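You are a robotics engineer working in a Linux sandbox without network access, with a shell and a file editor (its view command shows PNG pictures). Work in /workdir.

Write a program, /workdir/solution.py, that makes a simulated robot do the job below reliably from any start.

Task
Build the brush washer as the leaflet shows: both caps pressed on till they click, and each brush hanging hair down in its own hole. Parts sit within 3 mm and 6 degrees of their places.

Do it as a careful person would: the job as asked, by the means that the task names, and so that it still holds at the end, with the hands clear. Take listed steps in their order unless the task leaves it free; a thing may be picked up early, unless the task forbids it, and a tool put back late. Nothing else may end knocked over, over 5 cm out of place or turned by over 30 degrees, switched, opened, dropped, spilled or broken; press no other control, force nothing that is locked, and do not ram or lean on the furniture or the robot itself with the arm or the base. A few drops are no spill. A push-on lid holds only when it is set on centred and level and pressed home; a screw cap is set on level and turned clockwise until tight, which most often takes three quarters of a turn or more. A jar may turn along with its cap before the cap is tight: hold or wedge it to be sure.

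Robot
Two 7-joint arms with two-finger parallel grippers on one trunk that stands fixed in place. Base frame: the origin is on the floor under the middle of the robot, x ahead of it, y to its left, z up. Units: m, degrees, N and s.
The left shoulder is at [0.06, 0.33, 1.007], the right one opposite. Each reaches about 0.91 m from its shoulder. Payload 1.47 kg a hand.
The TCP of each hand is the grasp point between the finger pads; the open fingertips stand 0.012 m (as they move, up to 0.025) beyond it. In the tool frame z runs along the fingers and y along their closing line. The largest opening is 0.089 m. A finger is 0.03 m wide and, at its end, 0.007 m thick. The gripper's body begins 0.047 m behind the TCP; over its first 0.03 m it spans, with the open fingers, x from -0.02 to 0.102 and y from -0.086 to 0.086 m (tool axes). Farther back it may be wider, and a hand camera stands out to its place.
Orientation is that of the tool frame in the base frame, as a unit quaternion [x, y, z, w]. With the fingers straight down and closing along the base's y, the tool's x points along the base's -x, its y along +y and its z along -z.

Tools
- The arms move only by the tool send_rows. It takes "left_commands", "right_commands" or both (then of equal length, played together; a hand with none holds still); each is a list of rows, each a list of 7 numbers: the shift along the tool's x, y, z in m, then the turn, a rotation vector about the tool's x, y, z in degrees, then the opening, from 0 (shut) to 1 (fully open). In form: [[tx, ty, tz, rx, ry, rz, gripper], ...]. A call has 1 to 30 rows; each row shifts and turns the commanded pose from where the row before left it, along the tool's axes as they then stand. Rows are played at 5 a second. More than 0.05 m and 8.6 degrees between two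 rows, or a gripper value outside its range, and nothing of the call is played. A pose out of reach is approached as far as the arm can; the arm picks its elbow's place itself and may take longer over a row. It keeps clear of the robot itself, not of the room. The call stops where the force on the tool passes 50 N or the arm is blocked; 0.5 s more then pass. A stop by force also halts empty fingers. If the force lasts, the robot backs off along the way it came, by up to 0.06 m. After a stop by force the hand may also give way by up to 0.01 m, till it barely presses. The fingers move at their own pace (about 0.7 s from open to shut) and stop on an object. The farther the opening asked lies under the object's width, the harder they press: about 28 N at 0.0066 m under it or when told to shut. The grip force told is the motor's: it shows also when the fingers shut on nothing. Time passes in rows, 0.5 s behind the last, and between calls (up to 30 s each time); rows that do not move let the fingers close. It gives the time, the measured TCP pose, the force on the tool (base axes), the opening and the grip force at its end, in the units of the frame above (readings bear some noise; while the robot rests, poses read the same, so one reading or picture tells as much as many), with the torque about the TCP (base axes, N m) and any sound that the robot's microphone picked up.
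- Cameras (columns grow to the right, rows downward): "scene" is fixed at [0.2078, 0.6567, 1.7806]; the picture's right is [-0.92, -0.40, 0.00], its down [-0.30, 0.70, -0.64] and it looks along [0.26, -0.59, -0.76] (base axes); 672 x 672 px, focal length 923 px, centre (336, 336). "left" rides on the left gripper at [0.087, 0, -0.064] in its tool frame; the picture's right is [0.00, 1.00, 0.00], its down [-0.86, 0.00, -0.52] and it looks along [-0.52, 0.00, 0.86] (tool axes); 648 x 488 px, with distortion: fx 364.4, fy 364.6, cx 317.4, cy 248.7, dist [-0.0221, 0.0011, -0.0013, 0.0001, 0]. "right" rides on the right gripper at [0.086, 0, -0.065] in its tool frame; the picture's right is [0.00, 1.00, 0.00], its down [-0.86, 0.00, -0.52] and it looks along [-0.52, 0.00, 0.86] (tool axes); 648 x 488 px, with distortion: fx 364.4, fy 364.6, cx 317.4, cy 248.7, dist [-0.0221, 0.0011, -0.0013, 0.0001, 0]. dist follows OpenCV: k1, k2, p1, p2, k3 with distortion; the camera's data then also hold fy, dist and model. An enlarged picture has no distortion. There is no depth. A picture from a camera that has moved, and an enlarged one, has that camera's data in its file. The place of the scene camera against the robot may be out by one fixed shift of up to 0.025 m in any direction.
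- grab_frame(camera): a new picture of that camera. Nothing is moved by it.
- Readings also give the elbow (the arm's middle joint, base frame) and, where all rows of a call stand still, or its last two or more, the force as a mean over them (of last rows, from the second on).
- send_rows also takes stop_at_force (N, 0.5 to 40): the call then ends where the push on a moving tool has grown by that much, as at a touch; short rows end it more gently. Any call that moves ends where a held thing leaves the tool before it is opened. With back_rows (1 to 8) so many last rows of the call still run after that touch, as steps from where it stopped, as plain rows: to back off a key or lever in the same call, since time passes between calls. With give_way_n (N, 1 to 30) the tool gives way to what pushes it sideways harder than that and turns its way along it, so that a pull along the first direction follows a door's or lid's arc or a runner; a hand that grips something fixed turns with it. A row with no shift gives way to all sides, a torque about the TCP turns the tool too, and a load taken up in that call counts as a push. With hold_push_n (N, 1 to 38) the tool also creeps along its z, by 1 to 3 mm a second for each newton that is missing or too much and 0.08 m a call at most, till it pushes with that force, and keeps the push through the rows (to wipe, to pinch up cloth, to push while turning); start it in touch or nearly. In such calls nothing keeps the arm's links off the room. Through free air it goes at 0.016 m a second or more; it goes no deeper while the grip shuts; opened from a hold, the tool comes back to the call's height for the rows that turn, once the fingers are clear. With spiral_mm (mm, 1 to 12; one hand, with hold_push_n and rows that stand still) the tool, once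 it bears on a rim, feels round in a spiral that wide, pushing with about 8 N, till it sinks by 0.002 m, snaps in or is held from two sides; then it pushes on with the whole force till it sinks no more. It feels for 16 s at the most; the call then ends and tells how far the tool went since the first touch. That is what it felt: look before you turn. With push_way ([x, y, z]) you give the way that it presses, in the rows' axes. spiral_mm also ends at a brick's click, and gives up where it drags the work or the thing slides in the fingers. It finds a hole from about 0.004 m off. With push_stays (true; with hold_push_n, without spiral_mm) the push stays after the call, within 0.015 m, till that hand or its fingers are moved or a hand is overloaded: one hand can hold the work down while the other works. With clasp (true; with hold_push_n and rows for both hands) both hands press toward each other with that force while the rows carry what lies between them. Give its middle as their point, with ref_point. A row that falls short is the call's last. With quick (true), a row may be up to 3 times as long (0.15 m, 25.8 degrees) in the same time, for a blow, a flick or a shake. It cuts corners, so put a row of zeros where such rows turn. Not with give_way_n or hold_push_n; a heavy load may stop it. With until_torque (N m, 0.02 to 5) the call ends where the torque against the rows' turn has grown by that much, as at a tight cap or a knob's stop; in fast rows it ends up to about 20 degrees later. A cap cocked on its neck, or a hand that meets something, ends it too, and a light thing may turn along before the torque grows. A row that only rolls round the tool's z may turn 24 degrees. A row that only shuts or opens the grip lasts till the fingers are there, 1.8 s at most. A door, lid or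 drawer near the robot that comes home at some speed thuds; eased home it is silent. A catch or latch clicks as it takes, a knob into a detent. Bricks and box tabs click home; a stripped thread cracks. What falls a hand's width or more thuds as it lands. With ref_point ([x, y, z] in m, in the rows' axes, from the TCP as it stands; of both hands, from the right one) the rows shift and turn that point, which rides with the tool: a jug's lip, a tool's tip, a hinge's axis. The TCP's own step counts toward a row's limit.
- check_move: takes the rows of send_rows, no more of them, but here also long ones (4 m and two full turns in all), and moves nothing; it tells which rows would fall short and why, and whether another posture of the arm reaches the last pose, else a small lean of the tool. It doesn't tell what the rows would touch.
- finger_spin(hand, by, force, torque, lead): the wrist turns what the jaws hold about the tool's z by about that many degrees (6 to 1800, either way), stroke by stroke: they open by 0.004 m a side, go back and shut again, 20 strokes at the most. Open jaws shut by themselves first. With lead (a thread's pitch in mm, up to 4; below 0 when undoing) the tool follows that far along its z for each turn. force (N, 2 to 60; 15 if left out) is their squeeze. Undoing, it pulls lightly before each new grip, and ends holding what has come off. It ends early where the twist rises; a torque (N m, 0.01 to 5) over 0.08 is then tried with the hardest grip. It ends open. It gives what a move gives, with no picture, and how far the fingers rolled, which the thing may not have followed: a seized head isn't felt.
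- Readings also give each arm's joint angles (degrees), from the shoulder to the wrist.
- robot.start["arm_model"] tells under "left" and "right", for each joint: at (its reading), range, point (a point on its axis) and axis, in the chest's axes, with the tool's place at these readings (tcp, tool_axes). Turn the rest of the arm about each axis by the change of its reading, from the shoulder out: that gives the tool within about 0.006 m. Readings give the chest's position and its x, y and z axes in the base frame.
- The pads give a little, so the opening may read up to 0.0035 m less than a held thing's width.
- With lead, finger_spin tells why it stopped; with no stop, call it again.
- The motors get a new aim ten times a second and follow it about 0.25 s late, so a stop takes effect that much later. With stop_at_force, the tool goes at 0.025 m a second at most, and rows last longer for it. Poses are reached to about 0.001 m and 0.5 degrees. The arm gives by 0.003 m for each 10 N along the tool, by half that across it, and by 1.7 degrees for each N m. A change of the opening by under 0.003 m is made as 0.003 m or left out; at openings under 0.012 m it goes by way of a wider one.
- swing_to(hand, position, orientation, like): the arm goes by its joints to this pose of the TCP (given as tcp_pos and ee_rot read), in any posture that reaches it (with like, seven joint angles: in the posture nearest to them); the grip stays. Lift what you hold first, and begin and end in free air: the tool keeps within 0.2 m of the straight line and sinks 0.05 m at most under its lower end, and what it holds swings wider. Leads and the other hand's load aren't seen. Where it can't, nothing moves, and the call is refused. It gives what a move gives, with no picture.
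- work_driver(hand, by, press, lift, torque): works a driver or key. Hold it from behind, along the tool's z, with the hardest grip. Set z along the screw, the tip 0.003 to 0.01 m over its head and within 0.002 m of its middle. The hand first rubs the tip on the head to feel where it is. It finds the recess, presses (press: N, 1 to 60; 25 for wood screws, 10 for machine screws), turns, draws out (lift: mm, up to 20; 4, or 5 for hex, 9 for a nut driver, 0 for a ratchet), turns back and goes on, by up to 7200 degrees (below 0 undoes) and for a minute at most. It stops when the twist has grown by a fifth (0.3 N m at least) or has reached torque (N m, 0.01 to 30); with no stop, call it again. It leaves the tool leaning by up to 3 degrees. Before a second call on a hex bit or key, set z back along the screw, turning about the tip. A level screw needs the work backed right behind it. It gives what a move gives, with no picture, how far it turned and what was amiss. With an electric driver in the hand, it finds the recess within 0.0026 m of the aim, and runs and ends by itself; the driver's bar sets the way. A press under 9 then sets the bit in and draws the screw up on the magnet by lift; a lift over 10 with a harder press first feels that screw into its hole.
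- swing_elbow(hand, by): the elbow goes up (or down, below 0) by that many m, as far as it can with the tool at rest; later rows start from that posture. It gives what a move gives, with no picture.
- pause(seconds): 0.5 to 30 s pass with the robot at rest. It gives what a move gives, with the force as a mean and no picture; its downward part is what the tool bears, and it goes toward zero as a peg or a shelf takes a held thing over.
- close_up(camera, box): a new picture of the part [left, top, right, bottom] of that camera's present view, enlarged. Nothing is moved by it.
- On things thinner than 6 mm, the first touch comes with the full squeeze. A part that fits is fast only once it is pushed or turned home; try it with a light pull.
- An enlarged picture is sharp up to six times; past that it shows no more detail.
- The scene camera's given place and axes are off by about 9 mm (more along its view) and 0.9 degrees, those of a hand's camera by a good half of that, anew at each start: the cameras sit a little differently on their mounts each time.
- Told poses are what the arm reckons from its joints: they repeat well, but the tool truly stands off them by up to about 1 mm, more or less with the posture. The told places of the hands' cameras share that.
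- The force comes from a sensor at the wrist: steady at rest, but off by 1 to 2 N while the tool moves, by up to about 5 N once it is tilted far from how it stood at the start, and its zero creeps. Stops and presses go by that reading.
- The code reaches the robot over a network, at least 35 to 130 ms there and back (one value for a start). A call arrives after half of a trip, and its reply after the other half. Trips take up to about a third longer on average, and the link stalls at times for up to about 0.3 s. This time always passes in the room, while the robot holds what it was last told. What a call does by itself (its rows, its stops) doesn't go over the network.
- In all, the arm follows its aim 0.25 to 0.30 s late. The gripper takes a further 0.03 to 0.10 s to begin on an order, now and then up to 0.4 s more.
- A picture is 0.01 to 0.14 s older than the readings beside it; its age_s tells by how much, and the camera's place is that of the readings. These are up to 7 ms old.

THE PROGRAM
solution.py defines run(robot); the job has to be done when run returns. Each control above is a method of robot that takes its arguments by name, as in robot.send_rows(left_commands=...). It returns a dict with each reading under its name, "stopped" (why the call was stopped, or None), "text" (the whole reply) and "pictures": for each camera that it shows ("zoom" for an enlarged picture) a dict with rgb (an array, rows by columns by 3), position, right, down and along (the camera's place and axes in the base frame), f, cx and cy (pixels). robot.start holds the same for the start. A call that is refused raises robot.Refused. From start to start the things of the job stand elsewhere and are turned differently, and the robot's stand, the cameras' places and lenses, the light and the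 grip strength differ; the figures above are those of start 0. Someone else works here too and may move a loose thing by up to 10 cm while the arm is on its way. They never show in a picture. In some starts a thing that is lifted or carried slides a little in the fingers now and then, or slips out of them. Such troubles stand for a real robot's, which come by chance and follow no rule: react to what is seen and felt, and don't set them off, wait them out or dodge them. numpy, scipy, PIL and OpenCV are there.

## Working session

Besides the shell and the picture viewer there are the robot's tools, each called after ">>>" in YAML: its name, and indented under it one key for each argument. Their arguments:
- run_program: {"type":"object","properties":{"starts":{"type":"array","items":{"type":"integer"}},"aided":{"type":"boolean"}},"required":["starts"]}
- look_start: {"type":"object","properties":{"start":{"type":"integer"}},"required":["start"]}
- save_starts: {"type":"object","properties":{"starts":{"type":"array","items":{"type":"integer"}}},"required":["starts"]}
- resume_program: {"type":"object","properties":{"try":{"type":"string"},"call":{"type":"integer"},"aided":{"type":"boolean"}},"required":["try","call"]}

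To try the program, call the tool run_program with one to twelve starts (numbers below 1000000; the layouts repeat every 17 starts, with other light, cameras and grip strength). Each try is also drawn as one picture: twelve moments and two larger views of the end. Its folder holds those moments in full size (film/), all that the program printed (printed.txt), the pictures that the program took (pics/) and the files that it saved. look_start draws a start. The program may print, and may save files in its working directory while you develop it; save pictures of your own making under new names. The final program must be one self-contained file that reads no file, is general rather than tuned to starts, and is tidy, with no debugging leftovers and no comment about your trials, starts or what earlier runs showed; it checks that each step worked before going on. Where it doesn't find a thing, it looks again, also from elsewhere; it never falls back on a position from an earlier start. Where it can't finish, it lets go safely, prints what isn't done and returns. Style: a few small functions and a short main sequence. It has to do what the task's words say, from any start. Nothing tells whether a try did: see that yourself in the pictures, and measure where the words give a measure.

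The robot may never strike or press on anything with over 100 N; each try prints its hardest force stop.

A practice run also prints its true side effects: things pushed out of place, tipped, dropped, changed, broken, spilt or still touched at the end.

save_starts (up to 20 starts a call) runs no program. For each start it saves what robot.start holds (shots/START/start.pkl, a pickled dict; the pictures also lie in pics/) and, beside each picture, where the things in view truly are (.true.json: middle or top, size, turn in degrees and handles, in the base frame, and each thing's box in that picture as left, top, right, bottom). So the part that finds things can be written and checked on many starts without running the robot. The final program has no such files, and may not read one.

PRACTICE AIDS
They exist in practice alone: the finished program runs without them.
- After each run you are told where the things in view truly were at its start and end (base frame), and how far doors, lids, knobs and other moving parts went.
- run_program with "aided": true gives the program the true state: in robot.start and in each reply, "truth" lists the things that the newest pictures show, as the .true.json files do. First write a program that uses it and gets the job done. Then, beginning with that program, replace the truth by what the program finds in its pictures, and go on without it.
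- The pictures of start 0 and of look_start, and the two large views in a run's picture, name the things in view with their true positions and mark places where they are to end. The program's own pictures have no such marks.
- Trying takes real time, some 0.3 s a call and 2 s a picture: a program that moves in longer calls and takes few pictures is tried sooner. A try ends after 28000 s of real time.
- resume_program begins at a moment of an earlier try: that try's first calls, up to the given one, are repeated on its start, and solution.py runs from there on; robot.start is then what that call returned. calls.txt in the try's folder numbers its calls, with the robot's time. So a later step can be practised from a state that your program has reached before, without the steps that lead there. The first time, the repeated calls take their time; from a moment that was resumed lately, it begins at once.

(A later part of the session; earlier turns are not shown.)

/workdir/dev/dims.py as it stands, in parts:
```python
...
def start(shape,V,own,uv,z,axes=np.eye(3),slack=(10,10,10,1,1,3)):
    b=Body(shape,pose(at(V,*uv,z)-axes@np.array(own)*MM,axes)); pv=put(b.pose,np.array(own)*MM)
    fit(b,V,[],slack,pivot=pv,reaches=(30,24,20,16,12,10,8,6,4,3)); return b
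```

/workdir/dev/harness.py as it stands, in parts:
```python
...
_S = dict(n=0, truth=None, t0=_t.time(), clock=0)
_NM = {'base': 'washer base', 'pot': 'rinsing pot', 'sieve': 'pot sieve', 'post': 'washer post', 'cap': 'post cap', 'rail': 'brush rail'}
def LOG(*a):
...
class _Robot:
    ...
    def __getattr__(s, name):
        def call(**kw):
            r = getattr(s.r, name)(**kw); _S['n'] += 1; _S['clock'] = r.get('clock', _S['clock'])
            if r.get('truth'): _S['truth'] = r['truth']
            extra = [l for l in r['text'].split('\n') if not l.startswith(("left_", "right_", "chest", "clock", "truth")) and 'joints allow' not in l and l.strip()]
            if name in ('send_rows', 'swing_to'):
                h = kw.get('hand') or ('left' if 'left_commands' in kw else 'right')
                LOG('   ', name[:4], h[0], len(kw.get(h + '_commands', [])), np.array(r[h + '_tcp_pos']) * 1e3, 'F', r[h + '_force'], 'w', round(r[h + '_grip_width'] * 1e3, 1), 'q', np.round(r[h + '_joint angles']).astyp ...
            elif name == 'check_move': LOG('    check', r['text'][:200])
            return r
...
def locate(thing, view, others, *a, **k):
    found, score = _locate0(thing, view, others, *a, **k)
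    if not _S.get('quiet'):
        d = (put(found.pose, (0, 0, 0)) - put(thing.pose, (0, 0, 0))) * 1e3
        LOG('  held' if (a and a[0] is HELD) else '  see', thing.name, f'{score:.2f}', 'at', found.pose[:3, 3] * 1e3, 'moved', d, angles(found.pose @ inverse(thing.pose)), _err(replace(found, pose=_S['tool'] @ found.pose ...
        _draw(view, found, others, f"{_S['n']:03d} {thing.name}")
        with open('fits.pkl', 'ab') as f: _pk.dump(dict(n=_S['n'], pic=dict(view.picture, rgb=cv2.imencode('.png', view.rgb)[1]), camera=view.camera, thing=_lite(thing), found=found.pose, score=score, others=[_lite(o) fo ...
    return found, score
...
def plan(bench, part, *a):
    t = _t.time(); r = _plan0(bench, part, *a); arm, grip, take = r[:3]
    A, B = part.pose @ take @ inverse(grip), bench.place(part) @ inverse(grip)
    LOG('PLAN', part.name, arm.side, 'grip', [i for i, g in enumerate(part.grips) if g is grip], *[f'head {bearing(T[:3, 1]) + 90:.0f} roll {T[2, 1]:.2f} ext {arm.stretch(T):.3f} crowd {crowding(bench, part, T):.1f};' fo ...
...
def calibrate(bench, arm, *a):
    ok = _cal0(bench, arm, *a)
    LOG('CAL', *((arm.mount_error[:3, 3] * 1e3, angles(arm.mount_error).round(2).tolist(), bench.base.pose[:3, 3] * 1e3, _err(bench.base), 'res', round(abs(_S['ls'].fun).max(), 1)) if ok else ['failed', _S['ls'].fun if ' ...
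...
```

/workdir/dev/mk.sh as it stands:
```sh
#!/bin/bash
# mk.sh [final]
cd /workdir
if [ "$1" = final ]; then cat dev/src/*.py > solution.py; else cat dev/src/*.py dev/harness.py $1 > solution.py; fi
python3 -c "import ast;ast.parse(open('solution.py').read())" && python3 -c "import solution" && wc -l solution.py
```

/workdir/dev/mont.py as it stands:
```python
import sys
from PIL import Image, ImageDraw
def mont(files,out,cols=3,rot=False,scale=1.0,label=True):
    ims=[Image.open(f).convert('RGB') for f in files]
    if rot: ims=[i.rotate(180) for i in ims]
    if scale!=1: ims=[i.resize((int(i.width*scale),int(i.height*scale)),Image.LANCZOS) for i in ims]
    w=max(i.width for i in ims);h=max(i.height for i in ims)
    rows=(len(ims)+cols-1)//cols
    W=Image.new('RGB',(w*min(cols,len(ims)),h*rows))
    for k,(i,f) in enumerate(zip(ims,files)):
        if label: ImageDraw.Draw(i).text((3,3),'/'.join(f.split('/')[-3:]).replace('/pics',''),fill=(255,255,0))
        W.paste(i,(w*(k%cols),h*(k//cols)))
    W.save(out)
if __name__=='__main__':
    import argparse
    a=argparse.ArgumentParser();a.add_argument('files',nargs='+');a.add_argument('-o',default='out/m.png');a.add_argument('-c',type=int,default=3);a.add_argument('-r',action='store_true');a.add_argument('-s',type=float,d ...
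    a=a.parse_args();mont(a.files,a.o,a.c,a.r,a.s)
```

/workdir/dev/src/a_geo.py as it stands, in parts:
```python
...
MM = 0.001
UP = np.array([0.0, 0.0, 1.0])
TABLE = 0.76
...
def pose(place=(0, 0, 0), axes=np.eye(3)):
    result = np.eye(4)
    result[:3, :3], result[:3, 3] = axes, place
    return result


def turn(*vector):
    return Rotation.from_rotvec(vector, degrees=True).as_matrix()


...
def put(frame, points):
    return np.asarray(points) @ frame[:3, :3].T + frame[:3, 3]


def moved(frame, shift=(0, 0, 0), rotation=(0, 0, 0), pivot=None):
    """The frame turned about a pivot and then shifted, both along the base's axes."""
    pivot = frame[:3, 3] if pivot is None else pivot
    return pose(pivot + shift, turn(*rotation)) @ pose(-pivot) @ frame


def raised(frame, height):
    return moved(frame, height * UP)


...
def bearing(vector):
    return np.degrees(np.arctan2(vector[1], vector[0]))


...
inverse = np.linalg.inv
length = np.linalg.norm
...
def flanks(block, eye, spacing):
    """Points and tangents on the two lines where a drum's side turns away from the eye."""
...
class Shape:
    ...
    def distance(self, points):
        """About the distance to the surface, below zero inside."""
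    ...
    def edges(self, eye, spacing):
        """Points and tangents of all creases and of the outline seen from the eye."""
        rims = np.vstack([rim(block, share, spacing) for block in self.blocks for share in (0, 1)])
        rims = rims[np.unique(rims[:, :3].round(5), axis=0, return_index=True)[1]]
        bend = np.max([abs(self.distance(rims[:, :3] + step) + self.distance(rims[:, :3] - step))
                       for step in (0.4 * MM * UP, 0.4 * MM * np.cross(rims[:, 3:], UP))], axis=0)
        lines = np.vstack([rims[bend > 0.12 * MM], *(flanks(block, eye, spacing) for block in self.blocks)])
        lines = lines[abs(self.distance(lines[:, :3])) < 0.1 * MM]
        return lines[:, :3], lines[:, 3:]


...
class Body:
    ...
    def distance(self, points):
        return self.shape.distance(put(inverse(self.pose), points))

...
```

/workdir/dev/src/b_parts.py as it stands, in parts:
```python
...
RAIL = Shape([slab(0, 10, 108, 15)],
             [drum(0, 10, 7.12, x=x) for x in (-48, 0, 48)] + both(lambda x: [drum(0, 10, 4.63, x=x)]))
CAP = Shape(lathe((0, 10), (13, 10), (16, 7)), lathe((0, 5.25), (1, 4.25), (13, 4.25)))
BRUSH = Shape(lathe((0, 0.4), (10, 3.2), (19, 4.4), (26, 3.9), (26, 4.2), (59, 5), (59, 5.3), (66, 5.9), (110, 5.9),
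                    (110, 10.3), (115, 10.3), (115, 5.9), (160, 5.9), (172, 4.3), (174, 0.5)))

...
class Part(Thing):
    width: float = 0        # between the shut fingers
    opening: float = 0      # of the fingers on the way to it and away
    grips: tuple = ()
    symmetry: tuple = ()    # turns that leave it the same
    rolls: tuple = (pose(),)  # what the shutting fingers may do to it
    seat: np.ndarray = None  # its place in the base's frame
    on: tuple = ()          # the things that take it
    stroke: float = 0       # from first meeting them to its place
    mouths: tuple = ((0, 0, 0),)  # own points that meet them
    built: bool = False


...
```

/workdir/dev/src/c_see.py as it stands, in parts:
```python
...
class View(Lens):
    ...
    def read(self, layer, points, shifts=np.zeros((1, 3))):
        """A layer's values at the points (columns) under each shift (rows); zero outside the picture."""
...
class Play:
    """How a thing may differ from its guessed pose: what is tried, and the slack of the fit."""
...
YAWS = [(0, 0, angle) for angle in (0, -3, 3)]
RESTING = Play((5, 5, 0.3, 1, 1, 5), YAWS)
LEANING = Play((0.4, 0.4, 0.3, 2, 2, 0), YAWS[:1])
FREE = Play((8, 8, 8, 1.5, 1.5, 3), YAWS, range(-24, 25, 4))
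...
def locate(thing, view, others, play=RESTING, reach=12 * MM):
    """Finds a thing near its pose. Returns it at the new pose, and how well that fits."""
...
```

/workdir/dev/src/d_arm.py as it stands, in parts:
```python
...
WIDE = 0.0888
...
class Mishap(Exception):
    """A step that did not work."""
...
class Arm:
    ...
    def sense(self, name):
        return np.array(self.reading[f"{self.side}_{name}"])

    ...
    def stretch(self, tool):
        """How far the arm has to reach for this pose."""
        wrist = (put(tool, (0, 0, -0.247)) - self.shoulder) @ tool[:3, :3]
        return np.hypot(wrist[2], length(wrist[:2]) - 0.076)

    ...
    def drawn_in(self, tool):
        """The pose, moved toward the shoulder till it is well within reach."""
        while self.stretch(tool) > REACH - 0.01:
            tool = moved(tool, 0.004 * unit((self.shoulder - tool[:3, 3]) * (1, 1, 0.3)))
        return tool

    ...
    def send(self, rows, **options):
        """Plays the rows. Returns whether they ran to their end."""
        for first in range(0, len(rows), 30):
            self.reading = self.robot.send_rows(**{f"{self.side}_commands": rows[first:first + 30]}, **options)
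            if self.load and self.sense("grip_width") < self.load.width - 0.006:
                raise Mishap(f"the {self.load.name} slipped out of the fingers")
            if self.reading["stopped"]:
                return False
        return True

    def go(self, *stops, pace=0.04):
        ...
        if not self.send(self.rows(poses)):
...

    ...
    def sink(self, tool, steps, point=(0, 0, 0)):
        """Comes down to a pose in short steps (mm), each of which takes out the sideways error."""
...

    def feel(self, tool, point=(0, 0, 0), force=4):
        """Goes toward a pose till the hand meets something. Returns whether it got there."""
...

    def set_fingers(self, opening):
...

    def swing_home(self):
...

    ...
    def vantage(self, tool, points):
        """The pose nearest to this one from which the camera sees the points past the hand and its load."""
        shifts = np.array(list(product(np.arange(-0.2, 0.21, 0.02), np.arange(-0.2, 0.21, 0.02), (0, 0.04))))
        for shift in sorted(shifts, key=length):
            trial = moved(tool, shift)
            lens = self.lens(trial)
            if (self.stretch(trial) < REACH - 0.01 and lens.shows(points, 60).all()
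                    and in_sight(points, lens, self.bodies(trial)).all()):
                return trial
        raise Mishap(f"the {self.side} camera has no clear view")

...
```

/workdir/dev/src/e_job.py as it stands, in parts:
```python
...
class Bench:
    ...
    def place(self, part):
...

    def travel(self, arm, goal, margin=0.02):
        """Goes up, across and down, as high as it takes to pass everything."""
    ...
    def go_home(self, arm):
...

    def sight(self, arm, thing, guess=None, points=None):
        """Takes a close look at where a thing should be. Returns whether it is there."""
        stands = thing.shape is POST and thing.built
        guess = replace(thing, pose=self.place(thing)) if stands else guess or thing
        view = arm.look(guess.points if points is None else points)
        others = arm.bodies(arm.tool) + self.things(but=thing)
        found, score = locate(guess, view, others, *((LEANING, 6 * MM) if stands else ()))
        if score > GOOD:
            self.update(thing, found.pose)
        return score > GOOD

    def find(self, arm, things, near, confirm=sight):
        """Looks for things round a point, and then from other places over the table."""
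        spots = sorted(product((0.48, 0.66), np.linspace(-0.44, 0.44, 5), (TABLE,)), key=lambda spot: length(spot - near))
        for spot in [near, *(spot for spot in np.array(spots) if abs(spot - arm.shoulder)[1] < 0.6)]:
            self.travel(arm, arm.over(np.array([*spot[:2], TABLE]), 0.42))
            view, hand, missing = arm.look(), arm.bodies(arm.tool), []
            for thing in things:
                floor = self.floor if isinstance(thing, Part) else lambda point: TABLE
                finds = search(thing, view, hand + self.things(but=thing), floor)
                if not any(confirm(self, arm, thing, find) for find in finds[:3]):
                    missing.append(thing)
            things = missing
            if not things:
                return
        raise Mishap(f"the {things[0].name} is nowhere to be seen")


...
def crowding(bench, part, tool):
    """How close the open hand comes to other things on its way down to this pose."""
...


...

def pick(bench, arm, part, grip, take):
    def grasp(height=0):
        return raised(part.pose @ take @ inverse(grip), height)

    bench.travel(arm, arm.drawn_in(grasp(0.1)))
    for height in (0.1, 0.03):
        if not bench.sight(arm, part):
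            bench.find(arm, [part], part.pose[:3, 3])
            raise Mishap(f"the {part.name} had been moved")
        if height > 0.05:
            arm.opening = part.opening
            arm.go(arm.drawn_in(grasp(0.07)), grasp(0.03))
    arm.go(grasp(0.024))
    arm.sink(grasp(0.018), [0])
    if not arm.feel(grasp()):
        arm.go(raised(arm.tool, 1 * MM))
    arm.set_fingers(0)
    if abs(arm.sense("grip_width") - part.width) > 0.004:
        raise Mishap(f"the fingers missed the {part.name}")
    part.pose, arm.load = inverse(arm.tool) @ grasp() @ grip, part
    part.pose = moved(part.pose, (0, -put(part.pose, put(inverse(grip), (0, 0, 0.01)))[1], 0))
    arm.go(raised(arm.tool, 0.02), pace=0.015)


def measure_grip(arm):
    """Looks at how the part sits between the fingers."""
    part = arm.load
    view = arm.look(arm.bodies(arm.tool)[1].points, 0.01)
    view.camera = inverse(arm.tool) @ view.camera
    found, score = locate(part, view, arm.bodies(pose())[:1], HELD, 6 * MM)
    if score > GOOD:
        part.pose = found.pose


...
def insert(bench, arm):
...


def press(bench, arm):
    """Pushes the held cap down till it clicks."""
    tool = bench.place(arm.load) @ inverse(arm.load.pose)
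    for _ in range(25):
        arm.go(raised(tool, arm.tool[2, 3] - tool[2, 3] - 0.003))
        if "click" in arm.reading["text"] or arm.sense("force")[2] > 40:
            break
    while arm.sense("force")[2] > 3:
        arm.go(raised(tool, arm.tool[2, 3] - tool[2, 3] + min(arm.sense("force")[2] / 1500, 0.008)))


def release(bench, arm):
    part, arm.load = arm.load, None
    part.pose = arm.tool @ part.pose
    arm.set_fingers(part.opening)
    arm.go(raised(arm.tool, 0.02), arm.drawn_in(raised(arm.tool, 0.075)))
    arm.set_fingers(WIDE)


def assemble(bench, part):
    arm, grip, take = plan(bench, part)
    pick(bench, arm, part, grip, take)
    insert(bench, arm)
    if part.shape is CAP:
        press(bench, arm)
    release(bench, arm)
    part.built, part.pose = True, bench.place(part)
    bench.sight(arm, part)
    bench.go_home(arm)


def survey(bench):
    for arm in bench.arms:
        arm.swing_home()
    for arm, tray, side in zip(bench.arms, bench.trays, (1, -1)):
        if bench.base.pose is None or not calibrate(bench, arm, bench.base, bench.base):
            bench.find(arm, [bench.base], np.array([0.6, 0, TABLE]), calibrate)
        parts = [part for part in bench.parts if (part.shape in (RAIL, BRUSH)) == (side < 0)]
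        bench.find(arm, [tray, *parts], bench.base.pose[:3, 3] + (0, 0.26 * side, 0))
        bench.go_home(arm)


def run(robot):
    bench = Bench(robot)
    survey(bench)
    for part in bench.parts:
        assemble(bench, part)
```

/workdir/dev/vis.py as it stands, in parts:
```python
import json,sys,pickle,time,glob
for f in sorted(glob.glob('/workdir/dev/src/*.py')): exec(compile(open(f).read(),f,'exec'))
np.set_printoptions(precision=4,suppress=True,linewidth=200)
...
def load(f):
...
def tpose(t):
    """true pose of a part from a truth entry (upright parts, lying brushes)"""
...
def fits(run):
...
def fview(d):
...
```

```bash
cd /workdir; python3 dev/mont.py runs/020_start5/v{378,389,368,376,222,224,253,191,189}*.jpg -c 3 -s .95 -o out/a.png 2>&1 | tail -1
```

```text
(no output)
```

View /workdir/out/a.png

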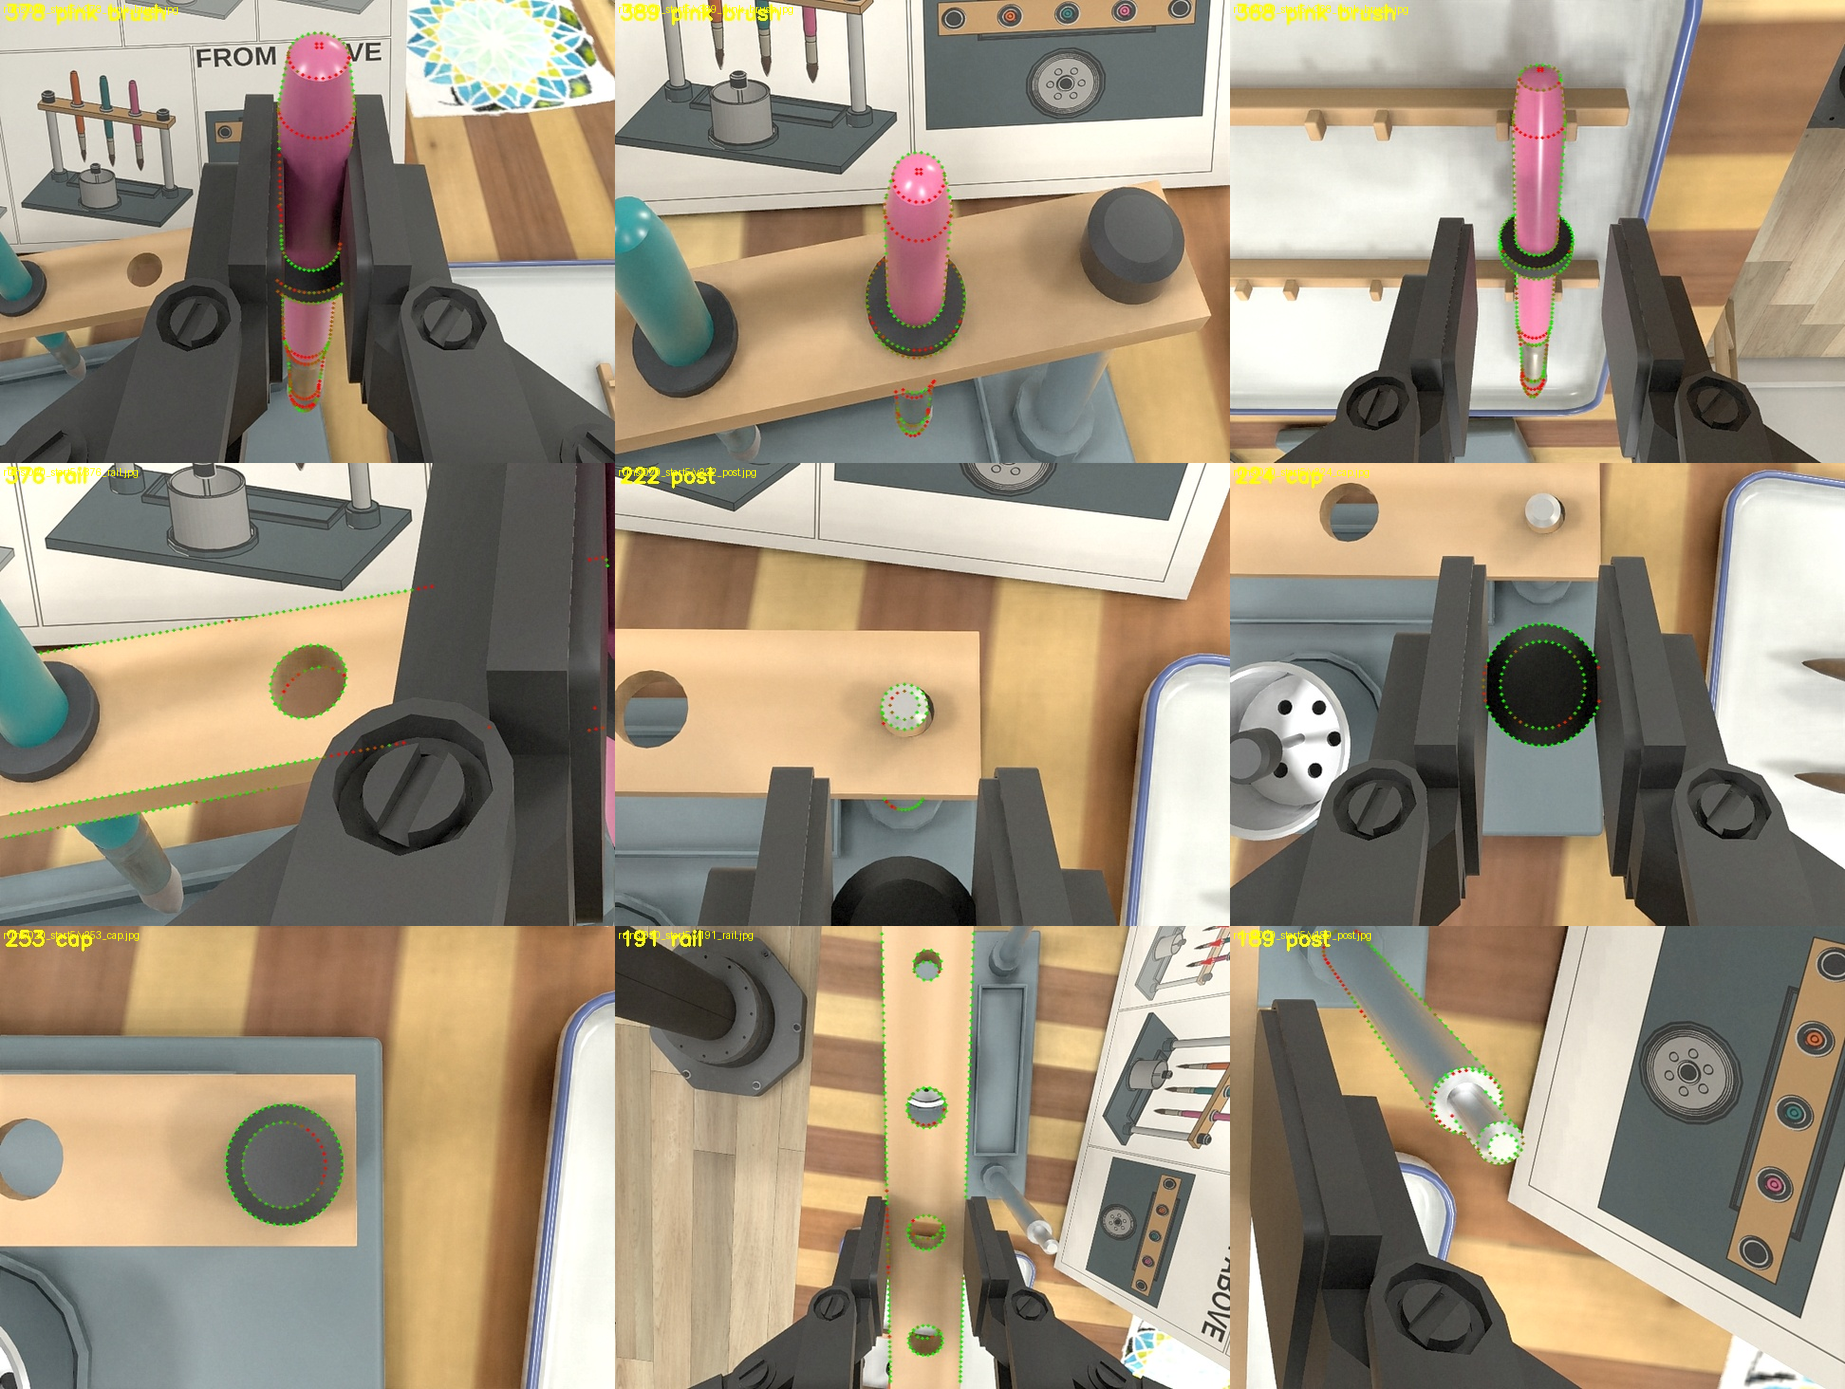

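```bash
cd /workdir; cat > dev/ed.py <<'E'
def sub(p,*pairs):
    p=p if '/' in p else '/workdir/dev/src/'+dict(a='a_geo',b='b_parts',c='c_see',d='d_arm',e='e_job')[p]+'.py'
    s=open(p).read()
    for a,b in pairs:
        assert s.count(a)==1,(p,a,s.count(a))
        s=s.replace(a,b)
    open(p,'w').write(s)
def cut(p,a,b,new):
    p=p if '/' in p else '/workdir/dev/src/'+dict(a='a_geo',b='b_parts',c='c_see',d='d_arm',e='e_job')[p]+'.py'
    s=open(p).read(); i=s.index(a); j=s.index(b,i) if b else len(s)
    open(p,'w').write(s[:i]+new+s[j:])
E
python3 - <<'E'
import sys; sys.path.insert(0,'dev')
from ed import *
cut('a','        bend = np.max(','        return lines[:, :3]','''        round_it = np.radians(np.arange(7.5, 360, 15))[:, None, None]
        probes = rims[:, :3] + 0.2 * MM * (np.sin(round_it) * UP + np.cos(round_it) * np.cross(rims[:, 3:], UP))
        bend = abs((self.distance(probes) < 0).mean(0) - 0.5)
        lines = np.vstack([rims[(bend > 0.1) & (bend < 0.45)], *(flanks(block, eye, spacing) for block in self.blocks)])
        lines = lines[abs(self.distance(lines[:, :3])) < 0.1 * MM]
''')
sub('b',("(160, 5.9), (172, 4.3), (174, 0.5)))","(160, 5.9), (171, 4.4), (172.8, 3.3), (173.7, 1.8), (174, 0)))"))
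sub('c',("RESTING = Play((5, 5, 0.3, 1, 1, 5), YAWS)","RESTING = Play((5, 5, 0.3, 0, 0, 5), YAWS)"))
sub('e',('"click" in arm.reading["text"]','"snap" in arm.reading["text"]'))
E
cat > dev/t10.py <<'E'
exec(open('/workdir/dev/vis.py').read())
import collections
R=collections.defaultdict(list)
for run in sys.argv[1:]:
  for d in fits(run):
    v=fview(d); play=globals()[d['play']]; th=d['thing']
    if play is RESTING and th.name!='post' and abs(th.pose[2,2])>.99: th.pose=pose(th.pose[:3,3],turn(0,0,bearing(th.pose[:,0])))
    f,s=locate(th,v,d['others'],play,{'HELD':.006,'LEANING':.006,'FREE':.02}.get(d['play'],.012))
    R[th.name.split()[-1],d['play']].append(f"{d['score']:.2f}>{s:.2f}")
for k in sorted(R): print(k,*R[k])
E
python3 dev/t10.py 018 020; cat dev/t8.py | head -40
```

```text
('base', 'FREE') 0.76>0.76 0.85>0.85 0.80>0.80 0.80>0.80 0.81>0.81 0.85>0.85
('base', 'RESTING') 0.73>0.72 0.77>0.78 0.71>0.68 0.23>0.24 0.25>0.19 0.52>0.52 0.21>0.23 0.18>0.18 0.23>0.21 0.51>0.52
('brush', 'HELD') 0.52>0.54 0.52>0.57 0.41>0.52
('brush', 'RESTING') 0.68>0.68 0.77>0.76 0.68>0.69 0.66>0.71 0.62>0.69 0.55>0.66 0.69>0.75 0.66>0.71 0.61>0.69 0.68>0.72 0.60>0.71 0.48>0.53
('cap', 'HELD') 0.82>0.82 0.81>0.81
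('cap', 'RESTING') 0.90>0.93 0.92>0.94 0.96>0.96 0.86>0.86 0.79>0.79 0.95>0.95 0.81>0.80 0.86>0.84
('post', 'HELD') 0.70>0.68 0.72>0.73
('post', 'LEANING') 0.72>0.73 0.64>0.64 0.71>0.69 0.76>0.76
('post', 'RESTING') 0.81>0.61 0.62>0.53 0.66>0.66 0.90>0.89 0.61>0.44 0.77>0.71 0.81>0.78 0.49>0.46 0.29>0.25 0.34>0.29
('pot', 'HELD') 0.60>0.60
('pot', 'RESTING') 0.73>0.73 0.72>0.72 0.68>0.68 0.78>0.78 0.83>0.83
('rail', 'HELD') 0.84>0.84
('rail', 'RESTING') 0.93>0.93 0.88>0.86 0.89>0.88 0.87>0.86 0.88>0.88 0.89>0.88 0.82>0.78 0.71>0.70 0.80>0.79
('sieve', 'HELD') 0.71>0.72
('sieve', 'RESTING') 0.82>0.82 0.86>0.84 0.80>0.80 0.81>0.79
('tray', 'RESTING') 0.86>0.87 0.68>0.54
exec(open('/workdir/dev/vis.py').read())
for d in fits('015'):
    if d['thing'].name=='tray' or d['play']=='FREE':
        v=fview(d); t,q=locate(d['thing'],v,d['others'],eval(d['play']),.02); print(d['n'],t.name,round(q,2),desc(t.pose))
```

```bash
cd /workdir; python3 - <<'E'
import json,glob,pickle
import numpy as np
seen={}
for f in sorted(glob.glob('shots/*/pics/*.true.json')):
    s=int(f.split('/')[1]); T=json.load(open(f)); T=T if isinstance(T,list) else T.get('things',T)
    for t in T: seen.setdefault(s,{})[t['name']]=t
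for s in sorted(seen):
    b=seen[s].get('washer base'); l=seen[s].get('washer leaflet')
    print(s,b and (b['centre'][:2],b['yaw']), l and (np.round(np.array(l['centre'])-b['centre'],3).tolist(),l['size'],l['yaw'],l['tilt'],l['foot_top_z']) if b else l, [(k,t['centre']) for k,t in seen[s].items() if t.get('foot_top_z',[0,0])[1]>.86 and 'washer' not in k])
E
sed -n 1,60p dev/e6.py | cut -c1-200 | head -50
```

```text
0 ([0.623, -0.052], -91.0) None []
1 ([0.524, -0.148], -86.0) ([0.241, 0.043, 0.119], [0.42, 0.193, 0.265], -90.0, 0, [0.76, 1.025]) []
2 ([0.676, -0.081], -86.0) None []
3 ([0.674, -0.089], -94.0) None []
4 ([0.695, -0.083], -92.0) None []
5 ([0.64, -0.137], -83.0) None []
6 ([0.7, -0.035], -94.0) None []
7 ([0.583, 0.056], -88.0) None []
8 ([0.665, -0.148], -92.0) None []
9 ([0.697, 0.005], -89.0) None []
10 ([0.566, -0.031], -95.0) None []
11 ([0.473, 0.02], -90.0) ([0.242, 0.025, 0.119], [0.42, 0.193, 0.265], -90.0, 0, [0.76, 1.025]) []
12 ([0.626, -0.142], -89.0) None []
13 ([0.526, -0.035], -96.0) ([0.239, 0.03, 0.119], [0.42, 0.193, 0.265], -90.0, 0, [0.76, 1.025]) []
14 ([0.592, 0.006], -98.0) None []
15 ([0.645, 0.007], -84.0) None []
16 ([0.531, 0.008], -84.0) ([0.234, 0.037, 0.119], [0.42, 0.193, 0.265], -90.0, 0, [0.76, 1.025]) []
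import cv2
class K:
    def __init__(s,m):
        s.at=np.radians(m['at']); s.pt=np.array(m['point'])+[0,0,1.007]; s.ax=np.array(m['axis']); s.ax/=np.linalg.norm(s.ax,axis=1)[:,None]
        s.lim=np.radians(m['range']); s.T=np.eye(4); s.T[:3,:3]=np.array(m['tool_axes']).T; s.T[:3,3]=np.array(m['tcp'])+[0,0,1.007]
    def fk(s,q):
        R=np.eye(3); t=np.zeros(3); P=[];A=[]
        for i in range(7):
            P.append(R@s.pt[i]+t); A.append(R@s.ax[i])
            Ri=cv2.Rodrigues(s.ax[i]*(q[i]-s.at[i]))[0]; t=t+R@(s.pt[i]-Ri@s.pt[i]); R=R@Ri
        p=R@s.T[:3,3]+t; P=np.array(P);A=np.array(A)
        return p,R@s.T[:3,:3],np.vstack([np.cross(A,p-P).T,A.T*.3]),P
    def ik(s,p,R,q,n=100):
        q=np.radians(q)
        for i in range(n):
            p1,R1,J,P=s.fk(q); e=np.r_[p-p1,.3*cv2.Rodrigues(R@R1.T)[0].ravel()]
            if np.linalg.norm(e)<1e-5: return np.degrees(q)
            dq=J.T@np.linalg.solve(J@J.T+1e-4*np.eye(6),e); q=np.clip(q+dq*min(1,.2/abs(dq).max()),*s.lim.T)
def run(robot):
    global VERB; VERB=True
    st={'last':robot.start}; 
    st['last']=robot.pause(seconds=.5)
    L=Arm(robot,'left',st); R=Arm(robot,'right',st)
    tr=robot.grab_frame(camera='scene')['truth']
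    c=lambda n,i=0:np.array(things(tr,n)[i]['centre'])
    def tell(*n):
        r=robot.grab_frame(camera='scene'); show(r['truth'],*n); return r['truth']
    def swing(A,p,T,like):
        q=K(robot.start['arm_model'][A.h]).ik(np.array(p),T,like)
        r=st['last']=robot.swing_to(hand=A.h,position=[float(v) for v in p],orientation=[float(v) for v in Rot.from_matrix(T).as_quat()],like=[float(v) for v in q])
        A.cp=np.array(p); A.cR=T; print('swing',r['clock'],q.round(),A.get('joint angles'),A.get('elbow'),r['stopped'])
    base=c('washer base'); a=np.radians(things(tr,'washer base')[0]['yaw']); bx=np.array([np.cos(a),np.sin(a),0]); by=np.cross(UP,bx)
    base[2]=0; mid=base+.036*by
    R.go([.46,-.36,1.07],tool(0,36)); L.go([.46,.3,1.07],tool(0,36))
    swing(R,[.46,-.36,1.07],tool(0,36),[-70,60,85,140,-90,70,45]); swing(L,[.46,.3,1.07],tool(0,36),[-70,60,85,140,-90,70,45])
    z=robot.close_up(camera='left',box=[0,0,648,488])['pictures']['zoom']; print({k:v for k,v in z.items() if k!='rgb'},z['rgb'].shape)
    z=robot.close_up(camera='left',box=[0,0,200,200])['pictures']['zoom']; print({k:v for k,v in z.items() if k!='rgb'},z['rgb'].shape)
    z=L.pic(); print({k:v for k,v in z.items() if k!='rgb'})
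    P=c('post cap',0); T=tool(-25,31); corner=T@np.array([-.011,0,.023])
    g=P*[1,1,0]+[0,0,0.7695]-corner
    L.go([g[0],g[1],1.0],T); L.grip(.035); L.go(g+[0,0,.02],T); L.go(g,T,step=.01,stop_at_force=6); L.grip(0); off=L.R.T@(P-L.p); L.by([0,0,.03])
    L.go([g[0],g[1],1.0],T); T=tool(-35,31)
    tr2=tell('washer post','brush rail'); t=things(tr2,'brush rail')[0]; a=np.radians(t['yaw']); tip=np.array(t['centre'])*[1,1,0]-.095*np.array([np.cos(a),np.sin(a),0])
    L.go(tip+[0,0,.97]-T@off-.03*T[:,0]*[1,1,0],T); L.pic(); L.zoom(tip+[0,0,.935],5)
    L.go(tip+[0,0,.946]-T@off,T); L.pic(); L.zoom(tip+[0,0,.935],5)
    L.go(tip+[0,0,.925]-T@off,T,step=.003,stop_at_force=3); print('cap z',L.p+L.R@off); tell('post cap')
    r=L.send([[0]*7]*5,'spiral',hold_push_n=12,spiral_mm=4,push_way=[float(v) for v in L.cR.T@-UP]); print('cap z',L.p+L.R@off); tell('post cap','brush rail')
    L.cp=L.p
    if (L.p+L.R@off)[2]<.937:
      for k in range(14):
```

```bash
cd /workdir
python3 - <<'E'
import sys; sys.path.insert(0,'dev')
from ed import *
sub('c',("LEANING = Play(","LEVEL = Play((5, 5, 0, 0, 0, 5), YAWS)\nLEANING = Play("))
sub('d',("product(np.arange(-0.2, 0.21, 0.02), np.arange(-0.2, 0.21, 0.02), (0, 0.04))","product(np.linspace(-0.2, 0, 11), np.linspace(-0.2, 0.2, 21), (0, 0.04))"),
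("""                raise Mishap(f"the {self.load.name} slipped out of the fingers")
""","""                lost, self.load = self.load, None
                lost.pose = self.tool @ lost.pose
                raise Mishap(f"the {lost.name} slipped out of the fingers")
"""))
sub('e',("""        found, score = locate(guess, view, others, *((LEANING, 6 * MM) if stands else ()))
""","""        play = LEANING if stands else LEVEL if thing is self.base else RESTING
        found, score = locate(guess, view, others, play, 0.006 if stands else 0.012)
"""),("product((0.48, 0.66),","product((0.48, 0.64),"))
cut('e','def pick(','def measure_grip','''def pick(bench, arm, part, grip, take):
    def grasp(height=0):
        return raised(part.pose @ take @ inverse(grip), height)

    bench.travel(arm, arm.drawn_in(grasp(0.1)))
    if not bench.sight(arm, part):
        raise Mishap(f"the {part.name} is no longer where it was")
    arm.opening = part.opening
    arm.go(arm.drawn_in(grasp(0.07)), grasp(0.03))
    if not bench.sight(arm, part):
        raise Mishap(f"the {part.name} is no longer where it was")
    arm.go(grasp(0.024))
    arm.sink(grasp(0.018), [0])
    if not arm.feel(grasp()):
        arm.go(raised(arm.tool, 1 * MM))
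    arm.set_fingers(0)
    if abs(arm.sense("grip_width") - part.width) > 0.004:
        raise Mishap(f"the fingers missed the {part.name}")
    held = inverse(arm.tool) @ grasp() @ grip
    part.origin, arm.load = arm.tool @ held, part
    part.pose = moved(held, (0, -put(held, put(inverse(grip), (0, 0, 0.01)))[1], 0))
    arm.go(raised(arm.tool, 0.02), pace=0.015)


''')
cut('e','def press(',None,'''def release(bench, arm):
    part, arm.load = arm.load, None
    part.pose = arm.tool @ part.pose
    arm.set_fingers(part.opening)
    arm.go(raised(arm.tool, 0.02), arm.drawn_in(raised(arm.tool, 0.075)))
    arm.set_fingers(WIDE)


def press(bench, arm, cap):
    """Pushes a cap down with the shut fingertips till it clicks."""
    arm.set_fingers(0)
    tool = pose(put(cap.pose, (0, 0, 0.016)), arm.tool[:3, :3]) @ pose(-FINGERTIP)
    arm.go(raised(tool, 0.02), raised(tool, 0.01))
    arm.feel(raised(tool, -0.004))
    tool = moved(tool, bench.place(cap)[:3, 3] - cap.pose[:3, 3])
    clicked = False
    for _ in range(16):
        arm.go(raised(tool, arm.tool[2, 3] - tool[2, 3] - 0.004))
        clicked = "snap" in arm.reading["text"] or "click" in arm.reading["text"]
        if clicked or arm.sense("force")[2] > 42:
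            break
    for _ in range(8):
        if arm.sense("force")[2] > 4:
            arm.go(raised(tool, arm.tool[2, 3] - tool[2, 3] + min(arm.sense("force")[2] / 1200, 0.012)))
    arm.go(arm.drawn_in(raised(arm.tool, 0.06)))
    arm.set_fingers(WIDE)
    return clicked


FINGERTIP = np.array([-0.015, 0, 0.025])


def assemble(bench, part):
    arm, grip, take = plan(bench, part)
    pick(bench, arm, part, grip, take)
    insert(bench, arm)
    release(bench, arm)
    part.built, part.pose = True, bench.place(part)
    bench.sight(arm, part)
    if part.shape is CAP and not press(bench, arm, part):
        raise Mishap("the cap does not click")
    bench.go_home(arm)


def let_go(bench):
    """Puts back what a hand still holds, and brings both hands home."""
    for arm in bench.arms:
        if arm.load:
            tool = arm.load.origin @ inverse(arm.load.pose)
            bench.travel(arm, raised(tool, 0.03), margin=0.005)
            arm.sink(tool, (24, 20))
            arm.feel(tool)
            release(bench, arm)
        if length(arm.tool[:3, 3] - arm.home[:3, 3]) > 0.01:
            arm.set_fingers(max(arm.opening, arm.sense("grip_width") + 0.01).clip(0, WIDE))
            arm.go(arm.drawn_in(raised(arm.tool, max(1 - arm.tool[2, 3], 0))))
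            arm.set_fingers(WIDE)
            bench.go_home(arm)


def survey(bench):
    for arm in bench.arms:
        arm.swing_home()
    for arm, tray, side in zip(bench.arms, bench.trays, (1, -1)):
        if bench.base.pose is None or not calibrate(bench, arm, bench.base, bench.base):
            bench.find(arm, [bench.base], np.array([0.6, 0, TABLE]), calibrate)
        parts = [part for part in bench.parts if (part.shape in (RAIL, BRUSH)) == (side < 0)]
        bench.find(arm, [tray, *parts], bench.base.pose[:3, 3] + (0, 0.26 * side, 0))
        bench.go_home(arm)


def build(bench, part):
    for _ in range(4):
        try:
            return assemble(bench, part)
        except Mishap as mishap:
            print(f"Trying again: {mishap}.")
        let_go(bench)
        near, part.pose, part.built = part.pose[:3, 3], None, False
        arm = min(bench.arms, key=lambda arm: length(arm.shoulder - near))
        bench.find(arm, [part], near)
        bench.go_home(arm)
    raise Mishap(f"the {part.name} could not be put on")


def run(robot):
    bench = Bench(robot)
    try:
        survey(bench)
        for part in bench.parts:
            build(bench, part)
    except (Mishap, robot.Refused) as problem:
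        print(f"Stopped: {problem}. Not done:", ", ".join(part.name for part in bench.parts if not part.built))
        let_go(bench)
''')
sub('b',("    built: bool = False\n","    origin: np.ndarray = None  # where it was taken from\n    built: bool = False\n"))
sub('dev/harness.py',("'LEANING' if a and a[0] is LEANING else","'LEANING' if a and a[0] is LEANING else 'LEVEL' if a and a[0] is LEVEL else"),
("'w', round(r[h + '_grip_width'] * 1e3, 1),","'w', round(r[h + '_grip_width'] * 1e3, 1), round(r[h + '_finger_force']),"))
E
cat > dev/t11.py <<'E'
"""offline plan feasibility for all layouts"""
exec(open('/workdir/dev/vis.py').read())
NM={'washer base':'base','rinsing pot':'pot','pot sieve':'sieve','washer post':'post','post cap':'cap','brush rail':'rail'}
def world(s):
    st=pickle.load(open(f'/workdir/shots/{s}/start.pkl','rb'))
    class R: start=st
    bench=Bench(R); T=json.load(open(f'/workdir/shots/{s}/pics/000_scene.true.json')); T=T if isinstance(T,list) else T['things']
    for t in T:
        n=NM.get(t['name'],t['name'])
        for th in (bench.base,*bench.parts):
            if th.name==n and th.pose is None: th.pose=tpose(t); break
    return bench
Arm.can_pass=lambda s,*a:True
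if __name__=='__main__':
  for s in (map(int,sys.argv[1:]) if sys.argv[1:] else range(17)):
    bench=world(s); out=[]
    if any(p.pose is None for p in bench.parts): print(s,'missing',[p.name for p in bench.parts if p.pose is None])
    rail=bench.parts[4]; pot=bench.parts[0]
    if rail.pose is not None:
        y=bearing(rail.pose[:,0]); bench.trays[1].pose=pose((*put(rail.pose,(0,-.065,0))[:2],TABLE),turn(0,0,y))
    if pot.pose is not None:
        y=bearing(pot.pose[:,0]); bench.trays[0].pose=pose((*put(pot.pose,(.061,.041,0))[:2],TABLE),turn(0,0,y))
    for part in bench.parts:
        if part.pose is not None:
            try:
                arm,grip,take=plan(bench,part)[:3]; A,B=part.pose@take@inverse(grip),bench.place(part)@inverse(grip)
                out.append(f"{part.name[:4]} {arm.side[0]}{[i for i,g in enumerate(part.grips) if g is grip][0]} {arm.stretch(A):.2f}/{arm.stretch(B):.2f} c{crowding(bench,part,A):.0f}/{crowding(bench,part,B):.0f}".replace('0.','.'))
            except Mishap as m: out.append('**'+str(m))
        part.built,part.pose=True,bench.place(part)
    print(s,'|'.join(out),flush=True)
E
python3 dev/t11.py
```

```text
0 pot l0 .32/.46 c0/0|siev l0 .33/.46 c0/2|post l0 .40/.57 c0/0|post l0 .40/.47 c0/0|rail r0 .53/.57 c4/0|cap r0 .53/.39 c2/0|cap l0 .34/.44 c2/0|oran r0 .45/.41 c3/0|teal r0 .49/.40 c3/0|pink r0 .40/.37 c3/0Traceback (most recent call last):
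  File "/workdir/dev/t11.py", line 16, in <module>
    bench=world(s); out=[]
  File "/workdir/dev/t11.py", line 7, in world
    bench=Bench(R); T=json.load(open(f'/workdir/shots/{s}/pics/000_scene.true.json')); T=T if isinstance(T,list) else T['things']
  File "/workdir/dev/src/e_job.py", line 11, in __init__
    self.base, self.trays, self.parts = kit()
                                        ~~~^^
  File "/workdir/dev/src/b_parts.py", line 92, in kit
    0.058, 0.085, [grip(31, (0, 0, 44), (0, 0, 0))], spins(15),
                   ~~~~^^^^^^^^^^^^^^^^^^^^^^^^^^^
TypeError: 'numpy.ndarray' object is not callable
```

```bash
cd /workdir; sed -i 's/arm,grip,take=plan(bench,part)\[:3\]; A,B=part.pose@take@inverse(grip),bench.place(part)@inverse(grip)/arm,gr,take=plan(bench,part)[:3]; A,B=part.pose@take@inverse(gr),bench.place(part)@inverse(gr)/; s/if g is grip\]/if g is gr]/' dev/t11.py; python3 dev/t11.py
```

```text
0 pot l0 .32/.46 c0/0|siev l0 .33/.46 c0/2|post l0 .40/.57 c0/0|post l0 .40/.47 c0/0|rail r0 .53/.57 c4/0|cap r0 .53/.39 c2/0|cap l0 .34/.44 c2/0|oran r0 .45/.41 c3/0|teal r0 .49/.40 c3/0|pink r0 .40/.37 c3/0
1 pot r0 .50/.28 c0/0|siev r0 .43/.27 c0/2|post l0 .36/.56 c0/0|post r0 .51/.37 c0/0|rail r0 .51/.47 c4/0|cap l0 .38/.53 c2/1|cap r0 .38/.34 c2/0|oran r0 .44/.28 c3/0|teal r0 .48/.26 c3/0|pink r0 .40/.25 c3/0
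2 pot l0 .36/.53 c0/0|siev r0 .55/.44 c0/2|post l1 .41/.59 c0/0|post l0 .45/.52 c0/0|rail r1 .59/.61 c3/0|cap r0 .55/.45 c2/0|cap r0 .51/.50 c2/0|oran r0 .52/.45 c3/0|teal r0 .56/.43 c3/0|pink r0 .48/.42 c3/0
3 pot l0 .37/.53 c0/0|siev r0 .56/.43 c0/2|post l1 .42/.59 c0/0|post l0 .46/.53 c0/0|rail r1 .60/.59 c3/0|cap r0 .56/.43 c2/0|cap l0 .40/.50 c3/0|oran r0 .51/.44 c3/0|teal r0 .55/.43 c3/0|pink r0 .47/.41 c3/0
4 pot l0 .42/.54 c0/0|siev r0 .59/.46 c0/2|post l1 .47/.60 c0/0|post l0 .51/.55 c0/0|rail r1 .61/.61 c3/0|cap r0 .59/.45 c3/0|cap l0 .44/.52 c3/0|oran r0 .57/.47 c3/0|teal r0 .61/.45 c3/0|pink r0 .53/.43 c3/0
5 pot l0 .36/.53 c0/0|siev l0 .38/.53 c0/2|post l1 .40/.60 c0/0|post r0 .59/.47 c0/0|rail r0 .60/.58 c4/0|cap r0 .52/.41 c3/0|cap r0 .47/.44 c2/0|oran r0 .52/.39 c3/0|teal r0 .56/.38 c3/0|pink r0 .48/.37 c3/0
6 pot l0 .41/.52 c0/0|siev l0 .42/.51 c0/2|post l1 .46/.58 c0/0|post l0 .49/.54 c0/0|rail r1 .61/.62 c3/0|cap l0 .48/.59 c2/0|cap l0 .43/.50 c2/0|oran r0 .56/.49 c3/0|teal r0 .60/.47 c3/0|pink r0 .52/.45 c3/0
7 pot l0 .32/.37 c0/0|siev l0 .32/.37 c0/2|post l0 .40/.47 c0/0|post l0 .40/.38 c0/0|rail r0 .52/.58 c4/0|cap l0 .39/.44 c3/1|cap l0 .33/.35 c3/0|oran r0 .43/.44 c3/0|teal r0 .48/.41 c3/0|pink r0 .39/.40 c3/0
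8 pot l0 .36/.56 c0/0|siev l0 .38/.55 c0/2|post r1 .60/.41 c0/0|post r0 .59/.50 c0/0|rail r0 .60/.59 c4/0|cap r0 .52/.41 c3/0|cap l0 .42/.52 c2/1|oran r0 .52/.41 c3/0|teal r0 .56/.40 c3/0|pink r0 .48/.39 c4/0
9 pot l0 .42/.50 c0/0|siev l0 .42/.49 c0/2|post l0 .50/.59 c0/0|post l0 .49/.51 c0/0|rail r3 .62/.63 c3/0|cap l0 .48/.56 c3/1|cap l0 .42/.48 c3/0|oran r0 .55/.50 c3/0|teal r0 .59/.49 c3/0|pink r0 .50/.47 c3/0
10 pot l0 .33/.40 c0/0|siev l0 .34/.40 c0/2|post l0 .41/.50 c0/0|post l0 .41/.41 c0/0|rail r0 .54/.52 c4/0|cap l0 .41/.47 c3/1|cap l0 .36/.38 c3/0|oran r0 .46/.38 c3/0|teal r0 .50/.35 c3/0|pink r0 .42/.32 c3/0
11 pot l0 .22/.30 c0/0|siev l0 .23/.30 c0/2|post l0 .31/.41 c0/0|post l0 .31/.30 c0/0|rail l1 .59/.42 c3/0|cap l0 .30/.38 c3/1|cap l0 .25/.27 c3/0|oran r0 .35/.33 c3/0|teal r0 .39/.31 c3/0|pink r0 .31/.28 c3/0
12 pot l0 .38/.52 c0/0|siev r0 .50/.37 c0/2|post l1 .42/.59 c0/0|post l0 .47/.51 c0/0|rail r0 .60/.56 c4/0|cap r0 .52/.38 c3/0|cap l0 .43/.48 c2/1|oran r0 .52/.38 c3/0|teal r0 .56/.36 c3/0|pink r0 .48/.35 c3/0
13 pot r0 .59/.34 c0/0|siev l0 .28/.37 c0/2|post l0 .35/.48 c0/0|post l0 .35/.38 c0/0|rail r0 .48/.48 c4/0|cap l0 .35/.45 c2/1|cap l0 .30/.35 c3/0|oran r0 .40/.34 c3/0|teal r0 .45/.32 c3/0|pink r0 .36/.29 c3/0
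14 pot l0 .31/.41 c0/0|siev l0 .32/.40 c0/2|post l0 .40/.50 c0/0|post l0 .40/.43 c0/0|rail r0 .53/.55 c4/0|cap l0 .38/.47 c2/0|cap l0 .33/.40 c2/0|oran r0 .45/.42 c3/0|teal r0 .49/.39 c3/0|pink r0 .40/.36 c3/0
15 pot l0 .37/.45 c0/0|siev l0 .38/.45 c0/2|post l0 .45/.56 c0/0|post l0 .45/.45 c0/0|rail r1 .59/.61 c3/0|cap l0 .44/.53 c3/1|cap l0 .38/.42 c3/0|oran r0 .50/.47 c3/0|teal r0 .54/.44 c3/0|pink r0 .45/.42 c3/0
16 pot l0 .28/.36 c0/0|siev r0 .58/.36 c0/2|post l0 .36/.47 c0/0|post l0 .35/.35 c0/0|rail r0 .49/.52 c4/0|cap r0 .56/.34 c3/0|cap r0 .52/.43 c2/1|oran r0 .41/.37 c3/0|teal r0 .45/.35 c3/0|pink r0 .37/.33 c3/0
```

```bash
cd /workdir; dev/mk.sh
```

```text
1017 solution.py
```

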